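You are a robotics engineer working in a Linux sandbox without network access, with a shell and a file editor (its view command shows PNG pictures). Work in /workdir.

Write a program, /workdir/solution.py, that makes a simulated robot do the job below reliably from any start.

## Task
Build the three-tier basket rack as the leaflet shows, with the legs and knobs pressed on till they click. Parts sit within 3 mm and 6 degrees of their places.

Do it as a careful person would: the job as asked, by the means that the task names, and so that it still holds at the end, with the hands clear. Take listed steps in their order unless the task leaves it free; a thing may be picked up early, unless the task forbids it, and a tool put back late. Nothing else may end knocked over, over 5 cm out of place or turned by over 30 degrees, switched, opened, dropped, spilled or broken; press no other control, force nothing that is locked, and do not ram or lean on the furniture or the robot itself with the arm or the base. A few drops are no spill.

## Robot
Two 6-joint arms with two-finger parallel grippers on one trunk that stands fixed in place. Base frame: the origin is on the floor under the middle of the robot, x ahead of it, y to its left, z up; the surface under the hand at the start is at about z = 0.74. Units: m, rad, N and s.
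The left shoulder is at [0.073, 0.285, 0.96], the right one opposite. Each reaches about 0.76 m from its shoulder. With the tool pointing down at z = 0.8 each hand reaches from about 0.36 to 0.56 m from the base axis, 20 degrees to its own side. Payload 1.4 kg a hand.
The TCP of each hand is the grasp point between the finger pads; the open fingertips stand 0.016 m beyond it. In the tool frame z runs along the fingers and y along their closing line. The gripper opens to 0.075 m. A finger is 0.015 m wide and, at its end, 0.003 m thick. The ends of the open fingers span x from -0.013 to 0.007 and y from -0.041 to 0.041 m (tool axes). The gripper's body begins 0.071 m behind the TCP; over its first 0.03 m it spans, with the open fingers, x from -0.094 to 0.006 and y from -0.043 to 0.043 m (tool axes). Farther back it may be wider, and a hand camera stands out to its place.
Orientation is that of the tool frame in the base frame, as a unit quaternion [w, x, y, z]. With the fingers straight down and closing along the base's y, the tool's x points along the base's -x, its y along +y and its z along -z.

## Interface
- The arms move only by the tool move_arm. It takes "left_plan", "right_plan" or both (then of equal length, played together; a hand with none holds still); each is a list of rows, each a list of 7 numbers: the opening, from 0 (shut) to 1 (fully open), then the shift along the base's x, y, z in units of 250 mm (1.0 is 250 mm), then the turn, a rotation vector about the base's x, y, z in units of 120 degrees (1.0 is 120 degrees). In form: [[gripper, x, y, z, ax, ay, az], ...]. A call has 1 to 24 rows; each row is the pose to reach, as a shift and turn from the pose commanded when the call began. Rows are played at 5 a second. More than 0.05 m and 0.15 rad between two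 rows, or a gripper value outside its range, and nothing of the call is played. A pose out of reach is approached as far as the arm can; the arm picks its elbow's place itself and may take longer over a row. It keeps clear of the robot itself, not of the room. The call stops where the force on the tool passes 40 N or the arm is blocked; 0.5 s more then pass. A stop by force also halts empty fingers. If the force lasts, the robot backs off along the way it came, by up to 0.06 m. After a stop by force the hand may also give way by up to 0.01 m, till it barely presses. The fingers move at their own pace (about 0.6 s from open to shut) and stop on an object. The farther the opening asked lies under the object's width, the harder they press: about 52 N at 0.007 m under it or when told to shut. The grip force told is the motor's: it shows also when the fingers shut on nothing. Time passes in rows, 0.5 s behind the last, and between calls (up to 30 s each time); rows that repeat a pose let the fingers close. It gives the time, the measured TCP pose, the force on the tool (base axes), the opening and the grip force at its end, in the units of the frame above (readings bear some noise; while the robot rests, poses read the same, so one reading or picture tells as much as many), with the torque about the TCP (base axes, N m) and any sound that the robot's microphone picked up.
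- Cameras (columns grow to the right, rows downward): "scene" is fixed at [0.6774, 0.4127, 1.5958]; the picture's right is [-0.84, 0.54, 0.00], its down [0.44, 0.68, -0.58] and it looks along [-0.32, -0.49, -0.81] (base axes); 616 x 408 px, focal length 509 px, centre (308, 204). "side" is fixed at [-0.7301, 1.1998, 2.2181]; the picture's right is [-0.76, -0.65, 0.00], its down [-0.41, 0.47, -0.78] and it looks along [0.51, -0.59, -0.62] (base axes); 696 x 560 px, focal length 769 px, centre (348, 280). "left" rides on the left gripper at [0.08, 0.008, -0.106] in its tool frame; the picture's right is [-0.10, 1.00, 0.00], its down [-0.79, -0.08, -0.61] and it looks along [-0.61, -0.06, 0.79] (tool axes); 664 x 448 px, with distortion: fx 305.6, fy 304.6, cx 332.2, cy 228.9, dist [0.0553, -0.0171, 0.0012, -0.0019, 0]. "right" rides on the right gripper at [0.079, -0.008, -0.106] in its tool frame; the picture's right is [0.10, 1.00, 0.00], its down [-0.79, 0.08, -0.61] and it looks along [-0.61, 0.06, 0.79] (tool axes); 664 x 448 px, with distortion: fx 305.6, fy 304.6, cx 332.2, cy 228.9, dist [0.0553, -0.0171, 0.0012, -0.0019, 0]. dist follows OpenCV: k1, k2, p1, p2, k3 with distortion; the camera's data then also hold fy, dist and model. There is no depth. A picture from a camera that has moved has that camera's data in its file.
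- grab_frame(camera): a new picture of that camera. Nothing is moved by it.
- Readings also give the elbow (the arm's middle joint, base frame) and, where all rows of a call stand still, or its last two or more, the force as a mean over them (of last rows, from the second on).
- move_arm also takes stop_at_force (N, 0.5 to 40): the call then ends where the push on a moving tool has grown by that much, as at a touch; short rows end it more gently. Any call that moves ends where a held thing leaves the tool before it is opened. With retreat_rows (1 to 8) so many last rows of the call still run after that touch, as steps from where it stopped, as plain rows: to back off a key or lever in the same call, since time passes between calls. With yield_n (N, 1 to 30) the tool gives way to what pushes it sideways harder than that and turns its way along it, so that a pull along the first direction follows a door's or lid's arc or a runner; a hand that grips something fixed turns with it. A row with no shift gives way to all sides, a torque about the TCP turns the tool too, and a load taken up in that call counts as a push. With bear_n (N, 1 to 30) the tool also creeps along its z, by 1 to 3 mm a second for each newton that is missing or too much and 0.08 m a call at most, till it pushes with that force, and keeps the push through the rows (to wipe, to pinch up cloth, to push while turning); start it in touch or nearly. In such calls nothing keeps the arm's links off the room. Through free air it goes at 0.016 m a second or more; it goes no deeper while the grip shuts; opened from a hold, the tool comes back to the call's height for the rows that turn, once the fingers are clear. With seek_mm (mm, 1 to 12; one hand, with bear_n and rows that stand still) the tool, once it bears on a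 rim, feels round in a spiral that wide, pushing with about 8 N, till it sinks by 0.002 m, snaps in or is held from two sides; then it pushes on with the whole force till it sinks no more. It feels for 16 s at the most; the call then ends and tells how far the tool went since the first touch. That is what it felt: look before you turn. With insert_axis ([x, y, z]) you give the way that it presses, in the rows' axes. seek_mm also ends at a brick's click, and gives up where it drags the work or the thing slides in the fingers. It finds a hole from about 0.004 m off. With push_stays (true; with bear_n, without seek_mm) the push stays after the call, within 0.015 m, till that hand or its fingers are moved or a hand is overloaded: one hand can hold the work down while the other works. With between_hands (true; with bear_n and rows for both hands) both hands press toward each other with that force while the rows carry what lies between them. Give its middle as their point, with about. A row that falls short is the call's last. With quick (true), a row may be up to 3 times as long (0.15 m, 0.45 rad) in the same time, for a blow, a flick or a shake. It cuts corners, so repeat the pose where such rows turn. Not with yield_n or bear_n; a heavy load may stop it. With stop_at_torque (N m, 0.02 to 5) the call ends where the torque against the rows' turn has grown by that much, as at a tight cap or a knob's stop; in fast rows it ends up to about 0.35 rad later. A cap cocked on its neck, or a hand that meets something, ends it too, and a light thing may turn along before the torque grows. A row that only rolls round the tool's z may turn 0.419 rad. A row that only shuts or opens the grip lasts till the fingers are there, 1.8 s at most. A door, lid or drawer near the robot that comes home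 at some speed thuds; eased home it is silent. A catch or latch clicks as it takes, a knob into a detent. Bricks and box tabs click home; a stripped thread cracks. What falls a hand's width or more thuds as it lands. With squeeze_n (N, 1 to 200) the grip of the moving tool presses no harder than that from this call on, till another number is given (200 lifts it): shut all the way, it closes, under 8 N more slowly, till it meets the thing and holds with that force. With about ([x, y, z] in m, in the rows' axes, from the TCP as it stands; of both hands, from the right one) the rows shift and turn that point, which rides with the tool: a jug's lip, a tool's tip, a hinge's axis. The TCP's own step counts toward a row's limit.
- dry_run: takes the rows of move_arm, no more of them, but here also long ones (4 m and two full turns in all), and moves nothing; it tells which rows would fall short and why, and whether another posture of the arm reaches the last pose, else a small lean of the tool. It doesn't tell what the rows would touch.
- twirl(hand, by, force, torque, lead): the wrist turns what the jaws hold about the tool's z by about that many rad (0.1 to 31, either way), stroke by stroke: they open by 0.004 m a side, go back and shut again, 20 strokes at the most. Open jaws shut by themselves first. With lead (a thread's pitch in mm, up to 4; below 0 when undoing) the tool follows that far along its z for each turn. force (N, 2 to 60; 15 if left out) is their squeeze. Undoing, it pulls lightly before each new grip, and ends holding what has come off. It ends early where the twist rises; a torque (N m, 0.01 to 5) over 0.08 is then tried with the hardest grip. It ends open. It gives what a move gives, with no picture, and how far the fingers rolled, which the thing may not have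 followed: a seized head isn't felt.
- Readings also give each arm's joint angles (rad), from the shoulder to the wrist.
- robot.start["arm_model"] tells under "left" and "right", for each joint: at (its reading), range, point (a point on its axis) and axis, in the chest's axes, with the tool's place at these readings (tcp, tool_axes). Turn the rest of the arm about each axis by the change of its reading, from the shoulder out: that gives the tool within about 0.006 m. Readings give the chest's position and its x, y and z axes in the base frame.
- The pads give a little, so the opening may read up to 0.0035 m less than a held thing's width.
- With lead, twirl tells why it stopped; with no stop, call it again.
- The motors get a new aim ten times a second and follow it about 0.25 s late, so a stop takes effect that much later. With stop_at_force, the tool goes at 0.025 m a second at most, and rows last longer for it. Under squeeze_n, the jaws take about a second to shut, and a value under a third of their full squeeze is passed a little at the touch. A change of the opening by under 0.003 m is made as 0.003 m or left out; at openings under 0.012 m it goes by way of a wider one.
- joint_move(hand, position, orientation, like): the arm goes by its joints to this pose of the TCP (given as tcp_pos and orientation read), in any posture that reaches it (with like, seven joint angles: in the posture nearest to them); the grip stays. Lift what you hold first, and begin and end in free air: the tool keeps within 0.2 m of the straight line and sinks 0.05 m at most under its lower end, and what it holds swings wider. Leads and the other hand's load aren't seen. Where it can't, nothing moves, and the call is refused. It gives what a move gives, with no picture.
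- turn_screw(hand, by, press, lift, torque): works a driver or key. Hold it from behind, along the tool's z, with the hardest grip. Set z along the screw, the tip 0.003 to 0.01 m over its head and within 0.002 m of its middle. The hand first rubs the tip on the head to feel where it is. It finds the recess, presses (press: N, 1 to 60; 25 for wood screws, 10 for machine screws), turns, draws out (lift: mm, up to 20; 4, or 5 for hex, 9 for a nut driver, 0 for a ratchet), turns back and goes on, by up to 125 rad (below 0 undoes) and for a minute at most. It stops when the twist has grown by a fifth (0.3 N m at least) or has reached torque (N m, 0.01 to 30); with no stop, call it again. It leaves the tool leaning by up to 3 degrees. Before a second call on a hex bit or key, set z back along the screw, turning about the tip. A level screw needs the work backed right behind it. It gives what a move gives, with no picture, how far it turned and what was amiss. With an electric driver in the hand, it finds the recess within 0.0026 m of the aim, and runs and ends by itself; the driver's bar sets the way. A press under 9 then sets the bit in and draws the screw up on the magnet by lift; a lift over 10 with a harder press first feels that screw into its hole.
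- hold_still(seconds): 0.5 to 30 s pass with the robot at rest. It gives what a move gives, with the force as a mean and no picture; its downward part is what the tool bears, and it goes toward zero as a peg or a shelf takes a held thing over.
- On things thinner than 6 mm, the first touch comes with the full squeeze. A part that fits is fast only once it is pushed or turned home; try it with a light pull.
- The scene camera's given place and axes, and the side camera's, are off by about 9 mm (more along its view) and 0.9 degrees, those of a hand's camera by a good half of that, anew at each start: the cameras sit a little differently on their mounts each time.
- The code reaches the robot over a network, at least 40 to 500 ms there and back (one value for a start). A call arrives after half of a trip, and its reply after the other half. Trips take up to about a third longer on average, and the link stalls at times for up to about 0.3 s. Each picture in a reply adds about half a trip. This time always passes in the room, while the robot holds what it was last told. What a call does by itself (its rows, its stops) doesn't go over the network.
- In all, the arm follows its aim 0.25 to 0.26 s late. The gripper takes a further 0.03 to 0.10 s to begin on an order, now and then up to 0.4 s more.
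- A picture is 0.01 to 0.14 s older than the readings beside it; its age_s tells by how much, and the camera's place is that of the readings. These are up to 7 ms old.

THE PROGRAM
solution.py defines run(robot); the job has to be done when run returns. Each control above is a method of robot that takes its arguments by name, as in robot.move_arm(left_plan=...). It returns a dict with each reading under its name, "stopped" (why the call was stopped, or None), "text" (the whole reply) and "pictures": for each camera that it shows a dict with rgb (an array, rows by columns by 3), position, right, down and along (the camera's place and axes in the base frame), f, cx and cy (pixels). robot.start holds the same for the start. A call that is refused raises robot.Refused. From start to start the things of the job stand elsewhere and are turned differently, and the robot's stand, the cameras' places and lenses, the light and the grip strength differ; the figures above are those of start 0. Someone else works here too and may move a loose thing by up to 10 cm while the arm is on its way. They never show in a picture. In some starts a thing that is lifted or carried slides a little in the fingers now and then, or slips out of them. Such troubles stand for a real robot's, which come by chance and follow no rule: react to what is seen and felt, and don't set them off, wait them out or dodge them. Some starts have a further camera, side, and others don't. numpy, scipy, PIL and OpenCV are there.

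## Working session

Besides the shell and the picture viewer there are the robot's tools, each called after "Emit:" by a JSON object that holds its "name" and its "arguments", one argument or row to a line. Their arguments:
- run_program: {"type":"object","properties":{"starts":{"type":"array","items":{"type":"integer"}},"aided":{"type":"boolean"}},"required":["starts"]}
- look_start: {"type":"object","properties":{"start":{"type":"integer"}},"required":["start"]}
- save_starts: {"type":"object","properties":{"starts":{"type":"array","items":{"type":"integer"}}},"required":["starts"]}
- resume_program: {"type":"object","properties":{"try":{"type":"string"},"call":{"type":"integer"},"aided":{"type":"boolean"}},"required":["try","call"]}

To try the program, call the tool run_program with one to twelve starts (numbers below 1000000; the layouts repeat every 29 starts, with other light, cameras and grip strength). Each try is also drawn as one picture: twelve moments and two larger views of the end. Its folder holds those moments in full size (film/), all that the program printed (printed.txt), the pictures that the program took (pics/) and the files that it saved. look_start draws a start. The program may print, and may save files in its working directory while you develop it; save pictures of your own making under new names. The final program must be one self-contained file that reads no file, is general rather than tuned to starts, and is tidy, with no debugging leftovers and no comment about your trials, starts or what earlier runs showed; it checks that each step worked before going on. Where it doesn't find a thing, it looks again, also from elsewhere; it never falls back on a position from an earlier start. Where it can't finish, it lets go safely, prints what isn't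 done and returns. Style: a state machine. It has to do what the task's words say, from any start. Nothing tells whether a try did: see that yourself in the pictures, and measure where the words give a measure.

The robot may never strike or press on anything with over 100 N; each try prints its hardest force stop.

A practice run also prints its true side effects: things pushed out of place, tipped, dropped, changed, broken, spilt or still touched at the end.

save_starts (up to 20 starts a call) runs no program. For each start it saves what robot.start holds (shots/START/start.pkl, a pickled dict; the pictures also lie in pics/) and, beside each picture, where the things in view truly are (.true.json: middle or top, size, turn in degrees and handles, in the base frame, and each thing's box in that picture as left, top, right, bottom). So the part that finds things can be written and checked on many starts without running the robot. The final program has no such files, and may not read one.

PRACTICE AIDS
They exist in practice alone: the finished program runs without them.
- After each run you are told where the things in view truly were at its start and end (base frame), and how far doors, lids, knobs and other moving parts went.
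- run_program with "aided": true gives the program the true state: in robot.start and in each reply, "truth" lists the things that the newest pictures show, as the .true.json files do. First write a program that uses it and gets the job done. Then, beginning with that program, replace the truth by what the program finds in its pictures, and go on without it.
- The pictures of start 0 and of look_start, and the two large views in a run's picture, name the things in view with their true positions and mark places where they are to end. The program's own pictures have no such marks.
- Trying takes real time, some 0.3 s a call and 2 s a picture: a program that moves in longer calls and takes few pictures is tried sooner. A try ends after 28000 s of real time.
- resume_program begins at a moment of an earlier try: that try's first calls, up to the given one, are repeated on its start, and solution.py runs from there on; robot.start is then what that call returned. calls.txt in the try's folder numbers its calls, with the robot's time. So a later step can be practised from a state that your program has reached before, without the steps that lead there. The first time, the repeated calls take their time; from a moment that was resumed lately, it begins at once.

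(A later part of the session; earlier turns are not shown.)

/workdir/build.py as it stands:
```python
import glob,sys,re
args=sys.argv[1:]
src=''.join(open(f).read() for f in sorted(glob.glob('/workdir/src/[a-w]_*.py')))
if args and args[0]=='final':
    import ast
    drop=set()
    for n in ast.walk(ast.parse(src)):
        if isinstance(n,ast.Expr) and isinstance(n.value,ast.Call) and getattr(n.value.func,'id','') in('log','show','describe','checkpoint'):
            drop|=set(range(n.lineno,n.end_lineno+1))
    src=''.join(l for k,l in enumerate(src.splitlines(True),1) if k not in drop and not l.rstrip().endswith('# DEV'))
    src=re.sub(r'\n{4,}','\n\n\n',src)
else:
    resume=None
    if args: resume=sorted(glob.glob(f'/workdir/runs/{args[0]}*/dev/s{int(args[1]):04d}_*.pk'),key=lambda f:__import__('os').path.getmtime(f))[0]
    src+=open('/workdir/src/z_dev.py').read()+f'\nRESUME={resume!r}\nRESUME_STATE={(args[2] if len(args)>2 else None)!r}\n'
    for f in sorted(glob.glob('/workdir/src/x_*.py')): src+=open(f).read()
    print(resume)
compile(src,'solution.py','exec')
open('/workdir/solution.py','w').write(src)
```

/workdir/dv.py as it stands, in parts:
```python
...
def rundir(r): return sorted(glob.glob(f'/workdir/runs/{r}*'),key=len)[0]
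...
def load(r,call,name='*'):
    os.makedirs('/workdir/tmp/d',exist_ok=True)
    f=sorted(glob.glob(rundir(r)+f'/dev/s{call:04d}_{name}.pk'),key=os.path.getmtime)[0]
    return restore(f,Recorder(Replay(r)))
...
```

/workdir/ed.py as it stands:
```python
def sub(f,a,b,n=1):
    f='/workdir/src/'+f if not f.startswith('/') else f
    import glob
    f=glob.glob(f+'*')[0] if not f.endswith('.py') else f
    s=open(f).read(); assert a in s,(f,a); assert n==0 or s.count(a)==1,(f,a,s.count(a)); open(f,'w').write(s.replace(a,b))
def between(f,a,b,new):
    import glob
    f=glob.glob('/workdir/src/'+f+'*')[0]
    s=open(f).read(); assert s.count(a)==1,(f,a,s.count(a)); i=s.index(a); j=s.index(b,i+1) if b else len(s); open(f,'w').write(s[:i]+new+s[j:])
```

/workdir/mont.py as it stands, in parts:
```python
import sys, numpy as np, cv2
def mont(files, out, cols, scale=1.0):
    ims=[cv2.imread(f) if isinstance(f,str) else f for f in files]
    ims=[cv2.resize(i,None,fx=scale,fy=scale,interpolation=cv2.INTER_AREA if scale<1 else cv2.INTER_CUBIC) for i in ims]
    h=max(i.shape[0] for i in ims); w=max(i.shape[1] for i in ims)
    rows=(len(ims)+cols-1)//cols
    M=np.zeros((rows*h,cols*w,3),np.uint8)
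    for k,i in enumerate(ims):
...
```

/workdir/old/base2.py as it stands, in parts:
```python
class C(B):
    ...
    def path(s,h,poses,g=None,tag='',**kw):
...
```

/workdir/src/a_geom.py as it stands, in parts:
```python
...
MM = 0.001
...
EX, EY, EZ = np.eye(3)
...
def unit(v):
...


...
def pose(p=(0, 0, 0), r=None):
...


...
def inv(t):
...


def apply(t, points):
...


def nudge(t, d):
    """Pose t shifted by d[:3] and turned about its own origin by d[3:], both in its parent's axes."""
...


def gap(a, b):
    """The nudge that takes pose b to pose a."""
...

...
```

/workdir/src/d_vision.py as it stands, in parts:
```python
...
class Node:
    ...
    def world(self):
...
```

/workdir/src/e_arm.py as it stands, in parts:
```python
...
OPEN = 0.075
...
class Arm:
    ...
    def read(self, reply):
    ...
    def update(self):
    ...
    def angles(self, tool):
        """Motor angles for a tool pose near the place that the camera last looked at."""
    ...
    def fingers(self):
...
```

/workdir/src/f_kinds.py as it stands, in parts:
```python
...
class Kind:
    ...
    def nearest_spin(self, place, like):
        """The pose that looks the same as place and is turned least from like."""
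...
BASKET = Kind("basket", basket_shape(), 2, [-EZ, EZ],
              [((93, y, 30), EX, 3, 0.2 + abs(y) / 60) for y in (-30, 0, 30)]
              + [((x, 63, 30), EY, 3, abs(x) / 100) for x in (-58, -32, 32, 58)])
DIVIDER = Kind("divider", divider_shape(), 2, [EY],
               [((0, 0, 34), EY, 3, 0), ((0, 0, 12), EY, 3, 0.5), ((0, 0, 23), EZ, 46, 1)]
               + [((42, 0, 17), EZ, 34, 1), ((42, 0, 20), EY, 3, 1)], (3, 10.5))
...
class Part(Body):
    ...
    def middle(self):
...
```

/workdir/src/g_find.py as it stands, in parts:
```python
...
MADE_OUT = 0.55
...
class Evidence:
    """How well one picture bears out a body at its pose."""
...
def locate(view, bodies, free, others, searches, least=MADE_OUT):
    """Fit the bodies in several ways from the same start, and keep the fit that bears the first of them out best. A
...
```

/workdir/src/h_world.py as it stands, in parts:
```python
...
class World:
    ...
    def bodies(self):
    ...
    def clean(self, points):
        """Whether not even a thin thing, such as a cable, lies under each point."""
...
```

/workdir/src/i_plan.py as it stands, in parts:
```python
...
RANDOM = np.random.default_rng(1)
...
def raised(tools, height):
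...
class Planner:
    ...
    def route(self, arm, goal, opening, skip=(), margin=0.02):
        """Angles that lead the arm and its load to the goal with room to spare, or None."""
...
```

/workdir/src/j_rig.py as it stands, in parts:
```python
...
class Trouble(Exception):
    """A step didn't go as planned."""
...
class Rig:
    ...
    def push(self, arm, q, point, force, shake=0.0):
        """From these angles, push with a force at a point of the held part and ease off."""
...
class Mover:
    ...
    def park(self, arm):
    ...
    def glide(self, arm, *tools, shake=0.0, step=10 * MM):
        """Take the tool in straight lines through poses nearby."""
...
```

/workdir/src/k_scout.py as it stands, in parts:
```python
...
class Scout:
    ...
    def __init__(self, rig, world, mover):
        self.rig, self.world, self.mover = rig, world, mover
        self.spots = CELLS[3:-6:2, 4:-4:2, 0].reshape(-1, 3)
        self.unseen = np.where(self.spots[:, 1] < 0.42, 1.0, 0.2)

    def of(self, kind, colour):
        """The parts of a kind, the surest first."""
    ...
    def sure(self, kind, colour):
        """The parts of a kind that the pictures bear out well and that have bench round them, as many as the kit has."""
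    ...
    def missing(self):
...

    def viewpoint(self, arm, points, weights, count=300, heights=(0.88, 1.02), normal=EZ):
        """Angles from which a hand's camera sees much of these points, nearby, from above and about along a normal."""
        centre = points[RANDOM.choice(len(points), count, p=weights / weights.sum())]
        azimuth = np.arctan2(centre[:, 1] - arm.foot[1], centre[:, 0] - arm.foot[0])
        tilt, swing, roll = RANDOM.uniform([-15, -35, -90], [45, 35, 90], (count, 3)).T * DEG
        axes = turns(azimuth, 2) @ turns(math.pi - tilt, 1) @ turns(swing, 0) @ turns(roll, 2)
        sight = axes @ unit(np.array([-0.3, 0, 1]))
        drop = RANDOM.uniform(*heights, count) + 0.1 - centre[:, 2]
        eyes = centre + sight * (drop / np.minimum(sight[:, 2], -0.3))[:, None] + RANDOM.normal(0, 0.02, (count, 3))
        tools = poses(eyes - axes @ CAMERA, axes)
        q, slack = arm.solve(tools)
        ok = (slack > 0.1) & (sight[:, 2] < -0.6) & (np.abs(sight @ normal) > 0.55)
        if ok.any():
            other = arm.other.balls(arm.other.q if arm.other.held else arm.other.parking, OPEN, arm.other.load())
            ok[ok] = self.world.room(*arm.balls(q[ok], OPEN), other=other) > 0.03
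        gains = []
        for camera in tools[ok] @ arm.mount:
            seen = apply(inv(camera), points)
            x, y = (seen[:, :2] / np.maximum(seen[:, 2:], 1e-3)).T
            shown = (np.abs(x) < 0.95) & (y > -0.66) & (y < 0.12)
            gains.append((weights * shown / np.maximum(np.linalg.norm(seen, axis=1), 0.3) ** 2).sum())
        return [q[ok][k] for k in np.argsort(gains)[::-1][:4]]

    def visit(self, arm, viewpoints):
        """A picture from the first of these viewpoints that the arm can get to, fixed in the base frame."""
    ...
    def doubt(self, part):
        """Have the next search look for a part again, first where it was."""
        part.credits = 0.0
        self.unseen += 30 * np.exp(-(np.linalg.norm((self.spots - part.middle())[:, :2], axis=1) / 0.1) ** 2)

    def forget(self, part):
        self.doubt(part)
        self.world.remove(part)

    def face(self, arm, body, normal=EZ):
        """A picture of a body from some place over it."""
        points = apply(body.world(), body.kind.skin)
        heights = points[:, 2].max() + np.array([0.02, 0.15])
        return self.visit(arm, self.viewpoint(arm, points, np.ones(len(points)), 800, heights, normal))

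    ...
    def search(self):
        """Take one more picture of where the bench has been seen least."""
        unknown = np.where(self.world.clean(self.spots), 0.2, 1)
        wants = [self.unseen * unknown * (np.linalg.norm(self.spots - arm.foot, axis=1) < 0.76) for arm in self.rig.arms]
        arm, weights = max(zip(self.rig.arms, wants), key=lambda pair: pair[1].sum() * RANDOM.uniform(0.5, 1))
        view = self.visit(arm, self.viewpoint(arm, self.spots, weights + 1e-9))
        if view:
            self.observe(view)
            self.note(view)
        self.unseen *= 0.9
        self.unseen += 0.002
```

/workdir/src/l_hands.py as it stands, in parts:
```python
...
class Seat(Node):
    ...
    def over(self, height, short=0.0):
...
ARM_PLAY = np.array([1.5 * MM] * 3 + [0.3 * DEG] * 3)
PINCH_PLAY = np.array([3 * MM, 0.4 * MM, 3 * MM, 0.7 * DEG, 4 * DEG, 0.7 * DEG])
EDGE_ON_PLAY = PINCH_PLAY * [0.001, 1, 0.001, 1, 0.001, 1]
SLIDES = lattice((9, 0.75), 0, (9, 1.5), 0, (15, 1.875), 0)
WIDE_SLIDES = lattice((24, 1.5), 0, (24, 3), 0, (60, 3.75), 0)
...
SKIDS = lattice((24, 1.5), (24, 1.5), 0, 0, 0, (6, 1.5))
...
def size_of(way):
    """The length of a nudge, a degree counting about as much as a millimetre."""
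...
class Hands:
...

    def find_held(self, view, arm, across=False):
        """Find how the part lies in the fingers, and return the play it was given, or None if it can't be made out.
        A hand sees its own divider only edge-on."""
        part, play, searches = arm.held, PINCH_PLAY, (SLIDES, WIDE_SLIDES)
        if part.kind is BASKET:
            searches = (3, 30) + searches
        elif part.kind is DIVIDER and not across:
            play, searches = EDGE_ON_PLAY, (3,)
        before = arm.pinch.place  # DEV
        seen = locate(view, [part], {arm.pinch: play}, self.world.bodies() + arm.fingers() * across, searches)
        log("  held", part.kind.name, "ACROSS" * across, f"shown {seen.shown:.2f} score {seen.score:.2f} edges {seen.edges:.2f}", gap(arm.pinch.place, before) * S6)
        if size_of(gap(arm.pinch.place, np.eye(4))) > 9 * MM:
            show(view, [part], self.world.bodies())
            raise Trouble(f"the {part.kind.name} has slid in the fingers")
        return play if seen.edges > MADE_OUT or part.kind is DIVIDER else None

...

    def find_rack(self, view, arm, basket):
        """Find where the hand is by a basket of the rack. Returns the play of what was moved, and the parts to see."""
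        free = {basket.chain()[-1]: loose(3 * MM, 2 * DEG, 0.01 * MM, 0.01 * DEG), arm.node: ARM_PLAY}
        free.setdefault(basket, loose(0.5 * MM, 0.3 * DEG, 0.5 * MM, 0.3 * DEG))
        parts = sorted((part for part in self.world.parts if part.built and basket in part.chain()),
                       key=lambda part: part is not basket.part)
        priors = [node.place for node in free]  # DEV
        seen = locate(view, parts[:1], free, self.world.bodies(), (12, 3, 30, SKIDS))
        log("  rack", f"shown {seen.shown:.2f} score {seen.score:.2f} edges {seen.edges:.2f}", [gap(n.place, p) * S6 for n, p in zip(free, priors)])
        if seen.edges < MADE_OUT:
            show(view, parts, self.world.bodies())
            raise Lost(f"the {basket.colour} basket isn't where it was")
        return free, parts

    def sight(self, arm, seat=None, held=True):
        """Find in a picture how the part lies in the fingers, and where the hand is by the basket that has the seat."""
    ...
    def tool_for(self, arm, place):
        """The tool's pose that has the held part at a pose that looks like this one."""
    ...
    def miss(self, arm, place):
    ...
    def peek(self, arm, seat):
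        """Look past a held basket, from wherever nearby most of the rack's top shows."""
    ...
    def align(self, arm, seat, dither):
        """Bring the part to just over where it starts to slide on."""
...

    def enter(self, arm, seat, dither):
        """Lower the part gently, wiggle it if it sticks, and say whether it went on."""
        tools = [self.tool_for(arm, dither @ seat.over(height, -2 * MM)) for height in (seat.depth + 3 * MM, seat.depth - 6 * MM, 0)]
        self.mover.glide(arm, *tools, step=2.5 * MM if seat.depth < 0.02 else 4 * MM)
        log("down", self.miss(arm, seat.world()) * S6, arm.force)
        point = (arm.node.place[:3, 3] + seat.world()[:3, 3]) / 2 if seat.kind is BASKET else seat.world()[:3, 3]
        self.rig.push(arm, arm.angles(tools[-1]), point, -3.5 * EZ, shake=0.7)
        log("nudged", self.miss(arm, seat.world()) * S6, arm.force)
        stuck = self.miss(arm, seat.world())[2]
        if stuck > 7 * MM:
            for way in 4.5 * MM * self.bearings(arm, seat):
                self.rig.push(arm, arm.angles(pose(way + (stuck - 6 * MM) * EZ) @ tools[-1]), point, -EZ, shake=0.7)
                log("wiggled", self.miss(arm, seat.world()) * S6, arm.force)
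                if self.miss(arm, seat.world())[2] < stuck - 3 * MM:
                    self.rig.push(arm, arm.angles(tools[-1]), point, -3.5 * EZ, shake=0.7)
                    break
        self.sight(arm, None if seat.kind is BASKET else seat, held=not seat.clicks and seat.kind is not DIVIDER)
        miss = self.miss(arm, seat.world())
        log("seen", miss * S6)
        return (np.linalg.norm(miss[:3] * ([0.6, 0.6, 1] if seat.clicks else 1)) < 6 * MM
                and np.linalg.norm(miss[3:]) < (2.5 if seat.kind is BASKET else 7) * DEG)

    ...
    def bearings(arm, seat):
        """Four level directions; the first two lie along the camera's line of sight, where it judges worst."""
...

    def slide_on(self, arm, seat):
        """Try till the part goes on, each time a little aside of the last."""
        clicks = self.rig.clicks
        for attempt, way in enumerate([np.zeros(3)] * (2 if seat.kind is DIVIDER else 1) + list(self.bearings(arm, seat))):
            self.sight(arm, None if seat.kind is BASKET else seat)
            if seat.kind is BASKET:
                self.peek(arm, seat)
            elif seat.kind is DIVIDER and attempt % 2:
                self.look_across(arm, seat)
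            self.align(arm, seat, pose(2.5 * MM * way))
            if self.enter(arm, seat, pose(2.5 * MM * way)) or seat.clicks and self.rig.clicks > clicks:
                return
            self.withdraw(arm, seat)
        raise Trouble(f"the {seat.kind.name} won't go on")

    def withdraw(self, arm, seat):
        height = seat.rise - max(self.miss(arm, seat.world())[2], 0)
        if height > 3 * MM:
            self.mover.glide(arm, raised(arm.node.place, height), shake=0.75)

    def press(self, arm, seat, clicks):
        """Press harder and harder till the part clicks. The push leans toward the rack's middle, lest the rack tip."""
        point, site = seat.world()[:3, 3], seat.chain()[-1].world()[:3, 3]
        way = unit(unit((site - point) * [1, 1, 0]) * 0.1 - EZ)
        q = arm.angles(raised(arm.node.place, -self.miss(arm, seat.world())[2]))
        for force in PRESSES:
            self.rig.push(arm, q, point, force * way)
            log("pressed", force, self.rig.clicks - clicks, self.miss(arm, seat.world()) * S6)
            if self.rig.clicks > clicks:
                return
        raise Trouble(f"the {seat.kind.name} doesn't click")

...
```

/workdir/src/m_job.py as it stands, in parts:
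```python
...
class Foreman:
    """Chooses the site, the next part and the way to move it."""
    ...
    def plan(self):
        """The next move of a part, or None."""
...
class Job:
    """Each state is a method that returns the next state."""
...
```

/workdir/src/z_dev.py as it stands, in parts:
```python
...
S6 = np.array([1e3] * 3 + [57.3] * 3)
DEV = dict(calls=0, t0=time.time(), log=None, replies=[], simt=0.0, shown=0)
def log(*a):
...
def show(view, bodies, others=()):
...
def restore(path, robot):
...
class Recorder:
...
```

```bash
cd /workdir; cat > e6.py <<'E'
from ed import *
between('l_','    def find_held(self','    def find_rack(self','''    def find_held(self, view, arm):
        """Find how the part lies in the fingers, and return the play it was given, or None if it can't be made out.
        A hand sees its own divider only edge-on."""
        part, play, searches = arm.held, PINCH_PLAY, (SLIDES, WIDE_SLIDES)
        if part.kind is BASKET:
            searches = (3, 30) + searches
        elif part.kind is DIVIDER:
            play, searches = EDGE_ON_PLAY, (3,)
        before = arm.pinch.place  # DEV
        seen = locate(view, [part], {arm.pinch: play}, self.world.bodies(), searches)
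        log("  held", part.kind.name, f"shown {seen.shown:.2f} score {seen.score:.2f} edges {seen.edges:.2f}", gap(arm.pinch.place, before) * S6)
        if size_of(gap(arm.pinch.place, np.eye(4))) > 9 * MM:
            show(view, [part], self.world.bodies())
            raise Trouble(f"the {part.kind.name} has slid in the fingers")
        return play if seen.edges > MADE_OUT or part.kind is DIVIDER else None

    def look_across(self, arm, seat):
        """Have the other hand look at the face of a divider that is held over its seat, to find how it lies in the fingers."""
        view = self.scout.face(arm.other, arm.held, arm.held.world()[:3, 1])
        self.mover.park(arm.other)
        others = self.world.bodies() + arm.fingers()
        log("  across view", bool(view))
        if view and locate(view, [seat.parent.part], {view: 2 * ARM_PLAY}, others, (12, 3, SKIDS)).edges > MADE_OUT:
            before = arm.pinch.place  # DEV
            seen = locate(view, [arm.held], {arm.pinch: PINCH_PLAY}, others, (3, SLIDES, WIDE_SLIDES), 0.65)
            log("  ACROSS", f"facing {unit(arm.held.middle() - view.world()[:3, 3]) @ arm.held.world()[:3, 1]:.2f} shown {seen.shown:.2f} score {seen.score:.2f} edges {seen.edges:.2f}", gap(arm.pinch.place, before) * S6)
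            show(view, [arm.held, seat.parent.part], others)

''')
sub('l_','''            seen = locate(view, [arm.held], {arm.pinch: PINCH_PLAY}, others, (3, SLIDES, WIDE_SLIDES), 0.65)
            log("  ACROSS", f"facing {unit(arm.held.middle() - view.world()[:3, 3]) @ arm.held.world()[:3, 1]:.2f} shown {seen.shown:.2f} score {seen.score:.2f} edges {seen.edges:.2f}", gap(arm.pinch.place, before) * S6)
''','''            locate(view, [arm.held], {arm.pinch: PINCH_PLAY}, others, (SLIDES, WIDE_SLIDES), 0.65)
            seen = Evidence(view, arm.held, others)  # DEV
            log("  ACROSS", f"facing {unit(arm.held.middle() - view.world()[:3, 3]) @ arm.held.world()[:3, 1]:.2f} shown {seen.shown:.2f} score {seen.score:.2f} edges {seen.edges:.2f}", gap(arm.pinch.place, before) * S6)
''')
between('l_','    def enter(self','        self.sight(arm, None if seat.kind is BASKET else seat, held=not','''    def sink(self, arm, seat, dither, start, end):
        """Lower the part gently from one height to another, wiggle it if it sticks, and say whether it got there."""
        above, tool = (self.tool_for(arm, dither @ seat.over(height, -2 * MM)) for height in (start, end))
        self.mover.glide(arm, above, tool, step=2.5 * MM)
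        log("down", end * 1e3, self.miss(arm, seat.world()) * S6, arm.force)
        point = (arm.node.place[:3, 3] + seat.world()[:3, 3]) / 2 if seat.kind is BASKET else seat.world()[:3, 3]
        nudging = -(0.5 if end else 3.5) * EZ
        self.rig.push(arm, arm.angles(tool), point, nudging, shake=0.7)
        log("nudged", self.miss(arm, seat.world()) * S6, arm.force)
        stuck = self.miss(arm, seat.over(end))[2]
        if stuck < 7 * MM:
            return True
        for way in 4.5 * MM * self.bearings(arm, seat):
            self.rig.push(arm, arm.angles(pose(way + (stuck - 6 * MM) * EZ) @ tool), point, -EZ, shake=0.7)
            log("wiggled", self.miss(arm, seat.world()) * S6, arm.force)
            if self.miss(arm, seat.over(end))[2] < stuck - 3 * MM:
                self.rig.push(arm, arm.angles(tool), point, nudging, shake=0.7)
                break
        return self.miss(arm, seat.over(end))[2] < 7 * MM

    def enter(self, arm, seat, dither):
        """Lower the part, a long way in stages, and say whether a picture shows that it went on."""
        heights = [seat.depth + 3 * MM] + [23 * MM, 12 * MM] * (seat.kind is DIVIDER) + [0]
        for start, end in zip(heights, heights[1:]):
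            if not self.sink(arm, seat, dither, start, end):
                break
''')
between('l_','    def slide_on(self','    def press(self','''    def slide_on(self, arm, seat):
        """Try till the part goes on, each time a little aside of the last."""
        clicks = self.rig.clicks
        for way in [np.zeros(3)] * (2 if seat.kind is DIVIDER else 1) + list(self.bearings(arm, seat)):
            self.sight(arm, None if seat.kind is BASKET else seat)
            if seat.kind is BASKET:
                self.peek(arm, seat)
            elif seat.kind is DIVIDER:
                self.look_across(arm, seat)
                self.sight(arm, seat)
            self.align(arm, seat, pose(2.5 * MM * way))
            if self.enter(arm, seat, pose(2.5 * MM * way)) or seat.clicks and self.rig.clicks > clicks:
                return
            if seat.kind is DIVIDER and self.miss(arm, seat.world())[2] < seat.depth - 6 * MM:
                self.unwedge(arm, seat)
            self.withdraw(arm, seat)
        raise Trouble(f"the {seat.kind.name} won't go on")

    def unwedge(self, arm, seat):
        """Set straight a divider that went in askew, lest it take the basket along when it is drawn out."""
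        self.look_across(arm, seat)
        self.mover.glide(arm, self.tool_for(arm, seat.over(self.miss(arm, seat.world())[2])), shake=1.0, step=2.5 * MM)

    def withdraw(self, arm, seat):
        height = seat.rise - max(self.miss(arm, seat.world())[2], 0)
        if height > 3 * MM:
            self.mover.glide(arm, raised(arm.node.place, height), shake=0.75)

''')
# viewpoints
sub('k_','heights=(0.88, 1.02), normal=EZ):','heights=(0.88, 1.02), normal=None):')
sub('k_','from above and about along a normal."""','from above and, if given, along a normal."""')
sub('k_','''        ok = (slack > 0.1) & (sight[:, 2] < -0.6) & (np.abs(sight @ normal) > 0.55)
''','''        facing = np.ones(count) if normal is None else (sight @ normal) ** 2
        ok = (slack > 0.1) & (sight[:, 2] < -0.6) & (facing > 0.3)
''')
sub('k_','np.argsort(gains)[::-1][:4]]','np.argsort(-facing[ok] * gains)[:4]]')
sub('k_','def face(self, arm, body, normal=EZ):','def face(self, arm, body, normal=None):')
sub('k_','''        part.credits = 0.0
        self.unseen += 30 * np.exp(-(np.linalg.norm((self.spots - part.middle())[:, :2], axis=1) / 0.1) ** 2)
''','''        part.credits = 0.0
        self.unseen += 30 * self.around(part)

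    def around(self, part):
        return np.exp(-(np.linalg.norm((self.spots - part.middle())[:, :2], axis=1) / 0.1) ** 2)
''')
sub('k_','''        """Take one more picture of where the bench has been seen least."""
        unknown = np.where(self.world.clean(self.spots), 0.2, 1)
        wants = [self.unseen * unknown * (np.linalg.norm(self.spots - arm.foot, axis=1) < 0.76) for arm in self.rig.arms]
''','''        """Take one more picture: of where the bench has been seen least, or every other time of a part that is in doubt."""
        interest = self.unseen * np.where(self.world.clean(self.spots), 0.2, 1)
        doubtful = [part for sort in self.missing() for part in self.of(*sort) if part not in self.sure(*sort)]
        self.searches += 1
        if doubtful and self.searches % 2:
            interest = self.around(RANDOM.choice(doubtful))
        wants = [interest * (np.linalg.norm(self.spots - arm.foot, axis=1) < 0.76) for arm in self.rig.arms]
''')
sub('k_','''< 0.42, 1.0, 0.2)
''','''< 0.42, 1.0, 0.2)
        self.searches = 0
''')
E
python3 e6.py; python3 build.py; cat > t33.py <<'E'
exec(open('dv.py').read())
# is there a cross view for the dividers of all tiers?
import collections
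res=collections.defaultdict(list)
for r in ['024_start30','024_start31','024_start33','024_start35','024_start36','024_start37','024_start39','024_start42','024_start53']:
    for f in sorted(glob.glob(rundir(r)+'/dev/s*_put.pk')):
        job,_=restore(f,Recorder(None)) if 0 else load(r,int(os.path.basename(f)[1:5]),'put')
        st=job.plan.put
        if st.at.kind is DIVIDER and st.at.parent:
            arm,seat=st.arm,st.at
            place = seat.kind.nearest_spin(seat.over(seat.rise), st.place)
            arm.q=arm.angles(place @ inv(arm.pinch.place @ arm.held.place)); arm.update()
            o=arm.other; o.q=o.parking; o.update()
            pts=apply(arm.held.world(),DIVIDER.skin); n=arm.held.world()[:3,1]
            t=time.time(); vs=job.scout.viewpoint(o,pts,np.ones(len(pts)),800,pts[:,2].max()+np.array([.02,.15]),n)
            info=[]
            for q in vs[:2]:
                c=(o.tool(q)@o.mount)[:3,3]; d=arm.held.middle()-c; info.append((round(abs(unit(d)@n),2),round(np.linalg.norm(d),2),bool(job.mover.planner.route(o,q,OPEN,()))))
            print(r,arm.side,seat.parent.colour,len(vs),info,round(time.time()-t,1))
E
timeout 550 python3 t33.py
```

```text
None
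024_start30 right green 4 [(np.float64(0.78), np.float64(0.28), True), (np.float64(0.74), np.float64(0.32), True)] 0.1
024_start30 right yellow 4 [(np.float64(0.77), np.float64(0.33), True), (np.float64(0.79), np.float64(0.34), True)] 0.1
024_start31 right green 4 [(np.float64(0.9), np.float64(0.31), True), (np.float64(0.84), np.float64(0.33), True)] 0.1
024_start31 right yellow 4 [(np.float64(0.79), np.float64(0.34), True), (np.float64(0.76), np.float64(0.38), True)] 0.1
024_start31 right red 0 [] 0.0
024_start33 right green 4 [(np.float64(0.71), np.float64(0.29), True), (np.float64(0.81), np.float64(0.29), True)] 0.1
024_start33 right yellow 4 [(np.float64(0.65), np.float64(0.34), True), (np.float64(0.55), np.float64(0.34), True)] 0.1
024_start33 right red 3 [(np.float64(0.64), np.float64(0.31), True), (np.float64(0.67), np.float64(0.38), True)] 0.1
024_start35 right green 4 [(np.float64(0.79), np.float64(0.3), True), (np.float64(0.8), np.float64(0.31), True)] 0.1
024_start35 right yellow 4 [(np.float64(0.82), np.float64(0.33), True), (np.float64(0.75), np.float64(0.38), True)] 0.1
024_start35 right red 4 [(np.float64(0.72), np.float64(0.34), True), (np.float64(0.73), np.float64(0.31), True)] 0.1
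024_start36 right green 4 [(np.float64(0.75), np.float64(0.34), True), (np.float64(0.69), np.float64(0.29), True)] 0.1
024_start36 right yellow 4 [(np.float64(0.84), np.float64(0.3), True), (np.float64(0.77), np.float64(0.34), True)] 0.1
024_start36 right red 1 [(np.float64(0.66), np.float64(0.33), True)] 0.1
024_start37 right green 4 [(np.float64(0.69), np.float64(0.27), True), (np.float64(0.72), np.float64(0.29), True)] 0.1
024_start37 right yellow 4 [(np.float64(0.76), np.float64(0.27), True), (np.float64(0.69), np.float64(0.34), True)] 0.1
024_start37 right red 3 [(np.float64(0.71), np.float64(0.4), True), (np.float64(0.66), np.float64(0.31), True)] 0.1
024_start39 right green 4 [(np.float64(0.78), np.float64(0.32), True), (np.float64(0.63), np.float64(0.32), True)] 0.1
024_start39 right yellow 4 [(np.float64(0.79), np.float64(0.34), True), (np.float64(0.8), np.float64(0.33), True)] 0.1
024_start39 right red 4 [(np.float64(0.73), np.float64(0.33), True), (np.float64(0.71), np.float64(0.37), True)] 0.1
024_start42 right green 4 [(np.float64(0.81), np.float64(0.29), True), (np.float64(0.77), np.float64(0.33), True)] 0.1
024_start42 right yellow 4 [(np.float64(0.81), np.float64(0.29), True), (np.float64(0.72), np.float64(0.29), True)] 0.1
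024_start42 right red 3 [(np.float64(0.85), np.float64(0.34), True), (np.float64(0.79), np.float64(0.33), True)] 0.1
024_start53 right green 4 [(np.float64(0.79), np.float64(0.32), True), (np.float64(0.76), np.float64(0.31), True)] 0.1
024_start53 right yellow 4 [(np.float64(0.79), np.float64(0.35), True), (np.float64(0.8), np.float64(0.3), True)] 0.1
024_start53 right red 1 [(np.float64(0.48), np.float64(0.37), True)] 0.1
```

```bash
cd /workdir; python3 - <<'E'
from ed import *
sub('k_','''heights = points[:, 2].max() + np.array([0.02, 0.15])
        return self.visit(arm, self.viewpoint(arm, points, np.ones(len(points)), 800, heights, normal))''','''heights = points[:, 2].max() + np.array([-0.03, 0.15])
        return self.visit(arm, self.viewpoint(arm, points, np.ones(len(points)), 4000, heights, normal))''')
sub('k_','(sight[:, 2] < -0.6) & (facing > 0.3)','(sight[:, 2] < (-0.6 if normal is None else -0.45)) & (facing > 0.3)')
E
sed -i 's/800,pts\[:,2\].max()+np.array(\[.02,.15\])/4000,pts[:,2].max()+np.array([-.03,.15])/; s/if st.at.kind is DIVIDER and st.at.parent:/if st.at.kind is DIVIDER and st.at.parent and st.at.parent.colour!="yellow":/; s/info.append((round(abs(unit(d)@n),2),round(np.linalg.norm(d),2),/info.append((f"{abs(unit(d)@n):.2f} {np.linalg.norm(d):.2f} {unit(d)[2]:.2f}",/' t33.py; timeout 550 python3 t33.py; sed -n '/^class Arm/,/def solve/p' src/e_arm.py | head -70
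```

```text
024_start30 right green 4 [('0.93 0.28 -0.37', True), ('0.89 0.28 -0.42', True)] 0.1
024_start31 right green 4 [('0.93 0.30 -0.36', True), ('0.92 0.32 -0.39', True)] 0.1
024_start31 right red 4 [('0.90 0.34 -0.41', True), ('0.82 0.34 -0.56', True)] 0.1
024_start33 right green 4 [('0.90 0.31 -0.41', True), ('0.86 0.30 -0.52', True)] 0.1
024_start33 right red 4 [('0.92 0.31 -0.37', True), ('0.86 0.31 -0.41', True)] 0.1
024_start35 right green 4 [('0.83 0.29 -0.50', True), ('0.92 0.29 -0.35', True)] 0.1
024_start35 right red 4 [('0.90 0.27 -0.44', True), ('0.85 0.32 -0.53', True)] 0.1
024_start36 right green 4 [('0.87 0.27 -0.47', True), ('0.89 0.28 -0.39', True)] 0.1
024_start36 right red 4 [('0.87 0.29 -0.48', True), ('0.86 0.29 -0.42', True)] 0.1
024_start37 right green 4 [('0.83 0.27 -0.47', True), ('0.89 0.27 -0.45', True)] 0.1
024_start37 right red 4 [('0.88 0.29 -0.45', True), ('0.82 0.31 -0.49', True)] 0.1
024_start39 right green 4 [('0.79 0.30 -0.52', True), ('0.83 0.29 -0.56', True)] 0.1
024_start39 right red 4 [('0.88 0.32 -0.36', True), ('0.77 0.32 -0.43', True)] 0.1
024_start42 right green 4 [('0.85 0.28 -0.52', True), ('0.90 0.28 -0.40', True)] 0.1
024_start42 right red 4 [('0.93 0.27 -0.30', True), ('0.89 0.28 -0.42', True)] 0.1
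024_start53 right green 4 [('0.90 0.29 -0.44', True), ('0.90 0.29 -0.44', True)] 0.1
024_start53 right red 4 [('0.89 0.31 -0.46', True), ('0.82 0.31 -0.24', True)] 0.1
class Arm:
    """One arm. Its angles are azimuth, three pitches, swing and roll: R = Rz Ry Ry Ry Rx Rz."""

    def __init__(self, side, start):
        self.side = side
        model, real = start["arm_model"][side], [0, 1, 3, 4, 5, 6]
        chest = np.array(start["chest position"])
        point, axis = np.array(model["point"])[real] + chest, unit(np.array(model["axis"], float)[real])
        tool = pose(np.array(model["tcp"]) + chest, Rotation.from_matrix(np.array(model["tool_axes"]).T).as_matrix())
        hub = point[5] + axis[5] * ((point[4] - point[5]) @ axis[5])
        self.foot = np.append(point[0, :2], point[1, 2])
        self.lengths = np.linalg.norm(np.diff([self.foot, point[1], point[2], point[3], hub], axis=0), axis=1)
        self.offset = tool[:3, :3].T @ (tool[:3, 3] - hub)
        self.faults = FAULT_MEAN.copy()
        at = self.plain_angles(tool, self.offset)[0]
        signs = np.sign((self.jacobian(at)[3:].T * axis).sum(1))
        spans = np.array(model["range"])[real] - np.array(model["at"])[real][:, None]
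        self.limits = np.sort(at[:, None] + signs[:, None] * spans, axis=1)
        self.limits[2, 0] = STRAIGHTEST
        self.read(start)
        self.aim = self.q.copy()
        self.opening = self.width
        self.trim, self.sag = np.eye(4), SAG
        self.adrift = False
        self.node = Node(self.tool(self.q))
        self.pinch = Node(np.eye(4), self.node)
        self.mount = self.held = self.grasp = self.other = None
        out = np.sign(self.foot[1])
        self.parking = self.solve(pose((0.29, out * 0.34, 1.07), turns(out * 0.17, 2) @ turns(2.95, 1)))[0]

    def read(self, reply):
        self.reading = quaternion_pose(reply[self.side + "_tcp_pos"], reply[self.side + "_orientation"])
        self.q = self.plain_angles(self.reading, self.offset)[0]
        self.width = reply[self.side + "_grip_width"]
        self.force = np.array(reply[self.side + "_force"])

    def plain_frames(self, q, offset):
        """Shoulder, elbow, wrist and hub points, the wrist's axes and the tool's pose, for an array of angles."""
        out = np.stack([np.cos(q[..., 0]), np.sin(q[..., 0]), np.zeros_like(q[..., 0])], -1)
        points = [self.foot + self.lengths[0] * out]
        pitches = np.cumsum(q[..., 1:4], -1)
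        for k in range(3):
            pitch = pitches[..., k, None]
            points.append(points[-1] + self.lengths[k + 1] * (np.sin(pitch) * out + np.cos(pitch) * EZ))
        wrist = turns(q[..., 0], 2) @ turns(pitches[..., 2], 1)
        axes = wrist @ turns(q[..., 4], 0) @ turns(q[..., 5], 2)
        return points, wrist, poses(points[-1] + axes @ offset, axes)

    def plain_angles(self, tools, offset, straightest=0.0):
        """Angles for an array of tool poses, and how far the elbow could still stretch."""
        hub = tools[..., :3, 3] - tools[..., :3, :3] @ offset - self.foot
        azimuth = np.arctan2(hub[..., 1], hub[..., 0])
        m = turns(-azimuth, 2) @ tools[..., :3, :3]
        pitch = np.arctan2(m[..., 0, 2], m[..., 2, 2]) % (2 * math.pi)
        near, upper, fore, link = self.lengths
        x = np.hypot(hub[..., 0], hub[..., 1]) - near - link * np.sin(pitch)
        z = hub[..., 2] - link * np.cos(pitch)
        elbow = np.arccos(np.clip((x * x + z * z - upper ** 2 - fore ** 2) / (2 * upper * fore), -1, math.cos(straightest)))
        shoulder = np.arctan2(x, z) - np.arctan2(fore * np.sin(elbow), upper + fore * np.cos(elbow))
        return np.stack([azimuth, shoulder, elbow, pitch - shoulder - elbow, -np.arcsin(np.clip(m[..., 1, 2], -1, 1)),
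                         np.arctan2(m[..., 1, 0], m[..., 1, 1])], -1), upper + fore - np.hypot(x, z)

    def commanded(self, q):
        return self.plain_frames(q, self.offset)[2]

    def bend(self, q):
        """How far the links stand from what the motors read."""
        pitch = q[..., 1:4].sum(-1)
        bend = np.zeros(q.shape) + self.faults[:6]
        bend[..., 3] += self.faults[6] * np.sin(pitch)
```

```bash
cd /workdir; sed -i 's/(-0.6 if normal is None else -0.45)/(-0.6 if normal is None else -0.52)/' src/k_scout.py; cat > src/x_div.py <<'E'


_across = Hands.look_across
def look_across(self, arm, seat):
    _across(self, arm, seat)
    if not DEV.get("spoilt"):
        DEV["spoilt"] = True; r = np.random.default_rng(int(abs(arm.q[0]) * 1e6))
        t = r.choice([-1, 1]) * r.uniform(4, 8)
        d = np.array([r.uniform(-1.5, 1.5), 0, 0, 0, t, 0]) / S6
        log("SPOILT", d * S6)
        arm.held.place = arm.held.place @ nudge(np.eye(4), d)
Hands.look_across = look_across
_built = Job.built
def built(self, seat, part):
    _built(self, seat, part)
    if seat.kind is DIVIDER: raise SystemExit
Job.built = built
Foreman.urgent = lambda self: []
E
python3 build.py
```

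```text
None
```

Emit:
{"name": "run_program", "arguments": {
  "starts": [2,4,6,7,10]
}}

```text
start 2: the program ran to its end; ended at 226 s after 105 calls; force stops 0; side effects: none; picture: runs/027_start2/film.png
truly, at the start (base frame, m): rack basket middle [0.457, -0.136, 0.767], turned 88.0 degrees; basket divider middle [0.345, -0.47, 0.771], turned -82.0 degrees; rack basket middle [0.512, 0.221, 0.767], turned 94.0 degrees; basket divider middle [0.381, -0.464, 0.771], turned -82.0 degrees; rack basket middle [0.643, -0.442, 0.767], turned 49.0 degrees; basket divider middle [0.417, -0.459, 0.771], turned -82.0 degrees; cutlery cup middle [0.463, 0.047, 0.762], turned 32.0 degrees; cutlery cup middle [0.316, -0.223, 0.762], turned 80.0 degrees; rack leg middle [0.291, 0.3, 0.75], turned -146.0 degrees; rack leg middle [0.325, 0.192, 0.75], turned 83.0 degrees; rack leg middle [0.324, -0.042, 0.75], turned -29.0 degrees; rack leg middle [0.342, 0.094, 0.75], turned 143.0 degrees; rack leg middle [0.442, 0.391, 0.75], turned 96.0 degrees; rack leg middle [0.253, 0.183, 0.75], turned -140.0 degrees; rack leg middle [0.326, -0.118, 0.75], turned 150.0 degrees; rack leg middle [0.638, -0.135, 0.75], turned 3.0 degrees
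truly, at the end (base frame, m): rack basket middle [0.469, -0.044, 0.767], turned 90.0 degrees; basket divider middle [0.469, -0.044, 0.769], turned 0.0 degrees; rack basket middle [0.512, 0.221, 0.767], turned 94.0 degrees; basket divider middle [0.381, -0.464, 0.771], turned -81.0 degrees; rack basket middle [0.643, -0.442, 0.767], turned 49.0 degrees; basket divider middle [0.417, -0.459, 0.771], turned -81.0 degrees; cutlery cup middle [0.549, -0.3, 0.762], turned 8.0 degrees; cutlery cup middle [0.316, -0.223, 0.762], turned 80.0 degrees; rack leg middle [0.291, 0.3, 0.75], turned -146.0 degrees; rack leg middle [0.325, 0.192, 0.75], turned 83.0 degrees; rack leg middle [0.324, -0.042, 0.75], turned -29.0 degrees; rack leg middle [0.342, 0.094, 0.75], turned 143.0 degrees; rack leg middle [0.442, 0.391, 0.75], turned 96.0 degrees; rack leg middle [0.253, 0.183, 0.75], turned -140.0 degrees; rack leg middle [0.326, -0.118, 0.75], turned 150.0 degrees; rack leg middle [0.638, -0.135, 0.75], turned 3.0 degrees
calls 105 sim 225.9 cpu 23 real 354

start 4: the program ran to its end; ended at 229 s after 108 calls; force stops 0; side effects: none; picture: runs/027_start4/film.png
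truly, at the start (base frame, m): rack basket middle [0.46, -0.1, 0.767], turned -90.0 degrees; basket divider middle [0.283, -0.438, 0.771], turned -77.0 degrees; rack basket middle [0.573, 0.165, 0.767], turned -72.0 degrees; basket divider middle [0.318, -0.43, 0.771], turned -77.0 degrees; rack basket middle [0.663, -0.413, 0.767], turned 54.0 degrees; basket divider middle [0.354, -0.422, 0.771], turned -77.0 degrees; cutlery cup middle [0.274, -0.048, 0.762], turned -44.0 degrees; cutlery cup middle [0.422, 0.048, 0.762], turned -91.0 degrees; rack leg middle [0.452, 0.322, 0.75], turned 142.0 degrees; rack leg middle [0.368, 0.026, 0.75], turned -102.0 degrees; rack leg middle [0.401, 0.23, 0.75], turned 162.0 degrees; rack leg middle [0.43, 0.132, 0.75], turned 75.0 degrees; rack leg middle [0.329, 0.049, 0.75], turned 64.0 degrees; rack leg middle [0.322, 0.116, 0.75], turned 27.0 degrees; rack leg middle [0.345, -0.123, 0.75], turned -101.0 degrees; rack leg middle [0.263, 0.201, 0.75], turned 28.0 degrees
truly, at the end (base frame, m): rack basket middle [0.454, -0.073, 0.767], turned -99.0 degrees; basket divider middle [0.284, -0.438, 0.771], turned -77.0 degrees; rack basket middle [0.573, 0.165, 0.767], turned -72.0 degrees; basket divider middle [0.319, -0.43, 0.771], turned -77.0 degrees; rack basket middle [0.663, -0.413, 0.767], turned 54.0 degrees; basket divider middle [0.454, -0.073, 0.769], turned -9.0 degrees; cutlery cup middle [0.274, -0.048, 0.762], turned -44.0 degrees; cutlery cup middle [0.415, -0.306, 0.762], turned 10.0 degrees; rack leg middle [0.452, 0.322, 0.75], turned 142.0 degrees; rack leg middle [0.368, 0.026, 0.75], turned -102.0 degrees; rack leg middle [0.401, 0.23, 0.75], turned 162.0 degrees; rack leg middle [0.43, 0.132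, 0.75], turned 75.0 degrees; rack leg middle [0.329, 0.049, 0.75], turned 64.0 degrees; rack leg middle [0.322, 0.116, 0.75], turned 27.0 degrees; rack leg middle [0.345, -0.123, 0.75], turned -101.0 degrees; rack leg middle [0.263, 0.201, 0.75], turned 28.0 degrees
calls 108 sim 228.5 cpu 24 real 348

start 6: the program ran to its end; ended at 301 s after 136 calls; force stops 0; side effects: none; picture: runs/027_start6/film.png
truly, at the start (base frame, m): rack basket middle [0.51, -0.2, 0.767], turned -90.0 degrees; basket divider middle [0.328, -0.517, 0.771], turned -92.0 degrees; rack basket middle [0.607, 0.028, 0.767], turned -96.0 degrees; basket divider middle [0.364, -0.519, 0.771], turned -92.0 degrees; rack basket middle [0.514, -0.548, 0.767], turned 91.0 degrees; basket divider middle [0.4, -0.52, 0.771], turned -92.0 degrees; cutlery cup middle [0.495, 0.186, 0.762], turned 81.0 degrees; cutlery cup middle [0.65, -0.398, 0.762], turned -34.0 degrees; rack leg middle [0.309, -0.099, 0.75], turned 82.0 degrees; rack leg middle [0.459, -0.038, 0.75], turned 33.0 degrees; rack leg middle [0.419, 0.134, 0.75], turned -59.0 degrees; rack leg middle [0.378, 0.053, 0.75], turned -176.0 degrees; rack leg middle [0.549, 0.191, 0.75], turned -90.0 degrees; rack leg middle [0.362, 0.217, 0.75], turned -78.0 degrees; rack leg middle [0.385, -0.046, 0.75], turned 7.0 degrees; rack leg middle [0.383, -0.282, 0.75], turned -53.0 degrees
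truly, at the end (base frame, m): rack basket middle [0.44, -0.073, 0.767], turned -90.0 degrees; basket divider middle [0.439, -0.073, 0.769], turned 0.0 degrees; rack basket middle [0.607, 0.028, 0.767], turned -96.0 degrees; basket divider middle [0.364, -0.519, 0.771], turned -92.0 degrees; rack basket middle [0.514, -0.548, 0.767], turned 91.0 degrees; basket divider middle [0.4, -0.52, 0.771], turned -92.0 degrees; cutlery cup middle [0.495, 0.186, 0.762], turned 81.0 degrees; cutlery cup middle [0.65, -0.398, 0.762], turned -34.0 degrees; rack leg middle [0.309, -0.099, 0.75], turned 82.0 degrees; rack leg middle [0.487, -0.361, 0.75], turned -31.0 degrees; rack leg middle [0.419, 0.134, 0.75], turned -59.0 degrees; rack leg middle [0.378, 0.053, 0.75], turned -176.0 degrees; rack leg middle [0.549, 0.191, 0.75], turned -90.0 degrees; rack leg middle [0.362, 0.217, 0.75], turned -78.0 degrees; rack leg middle [0.363, 0.122, 0.75], turned -118.0 degrees; rack leg middle [0.383, -0.282, 0.75], turned -53.0 degrees
calls 136 sim 300.6 cpu 31 real 431

start 7: the program ran to its end; ended at 209 s after 96 calls; force stops 0; side effects: none; picture: runs/027_start7/film.png
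truly, at the start (base frame, m): rack basket middle [0.495, -0.077, 0.767], turned -92.0 degrees; basket divider middle [0.275, -0.368, 0.771], turned -97.0 degrees; rack basket middle [0.635, 0.245, 0.767], turned -18.0 degrees; basket divider middle [0.311, -0.373, 0.771], turned -97.0 degrees; rack basket middle [0.576, -0.34, 0.767], turned -68.0 degrees; basket divider middle [0.347, -0.377, 0.771], turned -97.0 degrees; cutlery cup middle [0.495, 0.074, 0.762], turned -172.0 degrees; cutlery cup middle [0.347, -0.114, 0.762], turned -106.0 degrees; rack leg middle [0.268, 0.226, 0.75], turned 138.0 degrees; rack leg middle [0.312, 0.325, 0.75], turned 6.0 degrees; rack leg middle [0.323, 0.104, 0.75], turned 103.0 degrees; rack leg middle [0.609, 0.001, 0.75], turned 12.0 degrees; rack leg middle [0.276, 0.038, 0.75], turned -87.0 degrees; rack leg middle [0.437, 0.163, 0.75], turned 87.0 degrees; rack leg middle [0.34, 0.216, 0.75], turned 70.0 degrees; rack leg middle [0.438, 0.336, 0.75], turned 69.0 degrees
truly, at the end (base frame, m): rack basket middle [0.459, -0.075, 0.767], turned -90.0 degrees; basket divider middle [0.275, -0.368, 0.771], turned -97.0 degrees; rack basket middle [0.635, 0.245, 0.767], turned -18.0 degrees; basket divider middle [0.459, -0.075, 0.769], turned 0.0 degrees; rack basket middle [0.576, -0.34, 0.767], turned -68.0 degrees; basket divider middle [0.346, -0.377, 0.771], turned -97.0 degrees; cutlery cup middle [0.495, 0.074, 0.762], turned -172.0 degrees; cutlery cup middle [0.347, -0.114, 0.762], turned -106.0 degrees; rack leg middle [0.268, 0.226, 0.75], turned 138.0 degrees; rack leg middle [0.312, 0.325, 0.75], turned 6.0 degrees; rack leg middle [0.323, 0.104, 0.75], turned 103.0 degrees; rack leg middle [0.609, 0.001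, 0.75], turned 12.0 degrees; rack leg middle [0.276, 0.038, 0.75], turned -87.0 degrees; rack leg middle [0.437, 0.163, 0.75], turned 87.0 degrees; rack leg middle [0.34, 0.216, 0.75], turned 70.0 degrees; rack leg middle [0.438, 0.336, 0.75], turned 69.0 degrees
calls 96 sim 208.6 cpu 21 real 331

start 10: the program ran to its end; ended at 281 s after 122 calls; force stops 0; side effects: none; picture: runs/027_start10/film.png
truly, at the start (base frame, m): rack basket middle [0.527, -0.052, 0.767], turned -89.0 degrees; basket divider middle [0.342, -0.374, 0.771], turned -96.0 degrees; rack basket middle [0.48, 0.409, 0.767], turned 93.0 degrees; basket divider middle [0.378, -0.378, 0.771], turned -96.0 degrees; rack basket middle [0.644, -0.328, 0.767], turned 86.0 degrees; basket divider middle [0.414, -0.382, 0.771], turned -96.0 degrees; cutlery cup middle [0.327, 0.001, 0.762], turned -122.0 degrees; cutlery cup middle [0.67, 0.1, 0.762], turned -99.0 degrees; rack leg middle [0.342, 0.339, 0.75], turned -144.0 degrees; rack leg middle [0.331, 0.156, 0.75], turned 5.0 degrees; rack leg middle [0.43, -0.23, 0.75], turned -67.0 degrees; rack leg middle [0.47, 0.089, 0.75], turned -130.0 degrees; rack leg middle [0.547, 0.114, 0.75], turned -140.0 degrees; rack leg middle [0.369, 0.417, 0.75], turned -91.0 degrees; rack leg middle [0.416, 0.241, 0.75], turned -112.0 degrees; rack leg middle [0.489, 0.198, 0.75], turned -142.0 degrees
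truly, at the end (base frame, m): rack basket middle [0.465, -0.028, 0.767], turned -91.0 degrees; basket divider middle [0.465, -0.029, 0.769], turned -1.0 degrees; rack basket middle [0.48, 0.409, 0.767], turned 93.0 degrees; basket divider middle [0.378, -0.378, 0.771], turned -96.0 degrees; rack basket middle [0.644, -0.328, 0.767], turned 86.0 degrees; basket divider middle [0.414, -0.382, 0.771], turned -96.0 degrees; cutlery cup middle [0.327, 0.001, 0.762], turned -122.0 degrees; cutlery cup middle [0.67, 0.1, 0.762], turned -99.0 degrees; rack leg middle [0.342, 0.339, 0.75], turned -144.0 degrees; rack leg middle [0.331, 0.156, 0.75], turned 5.0 degrees; rack leg middle [0.43, -0.23, 0.75], turned -67.0 degrees; rack leg middle [0.511, 0.175, 0.75], turned 142.0 degrees; rack leg middle [0.547, 0.114, 0.75], turned -140.0 degrees; rack leg middle [0.369, 0.417, 0.75], turned -91.0 degrees; rack leg middle [0.416, 0.241, 0.75], turned -112.0 degrees; rack leg middle [0.489, 0.198, 0.75], turned -142.0 degrees
the leg can't be made out where it was
calls 122 sim 280.1 cpu 24 real 426
```

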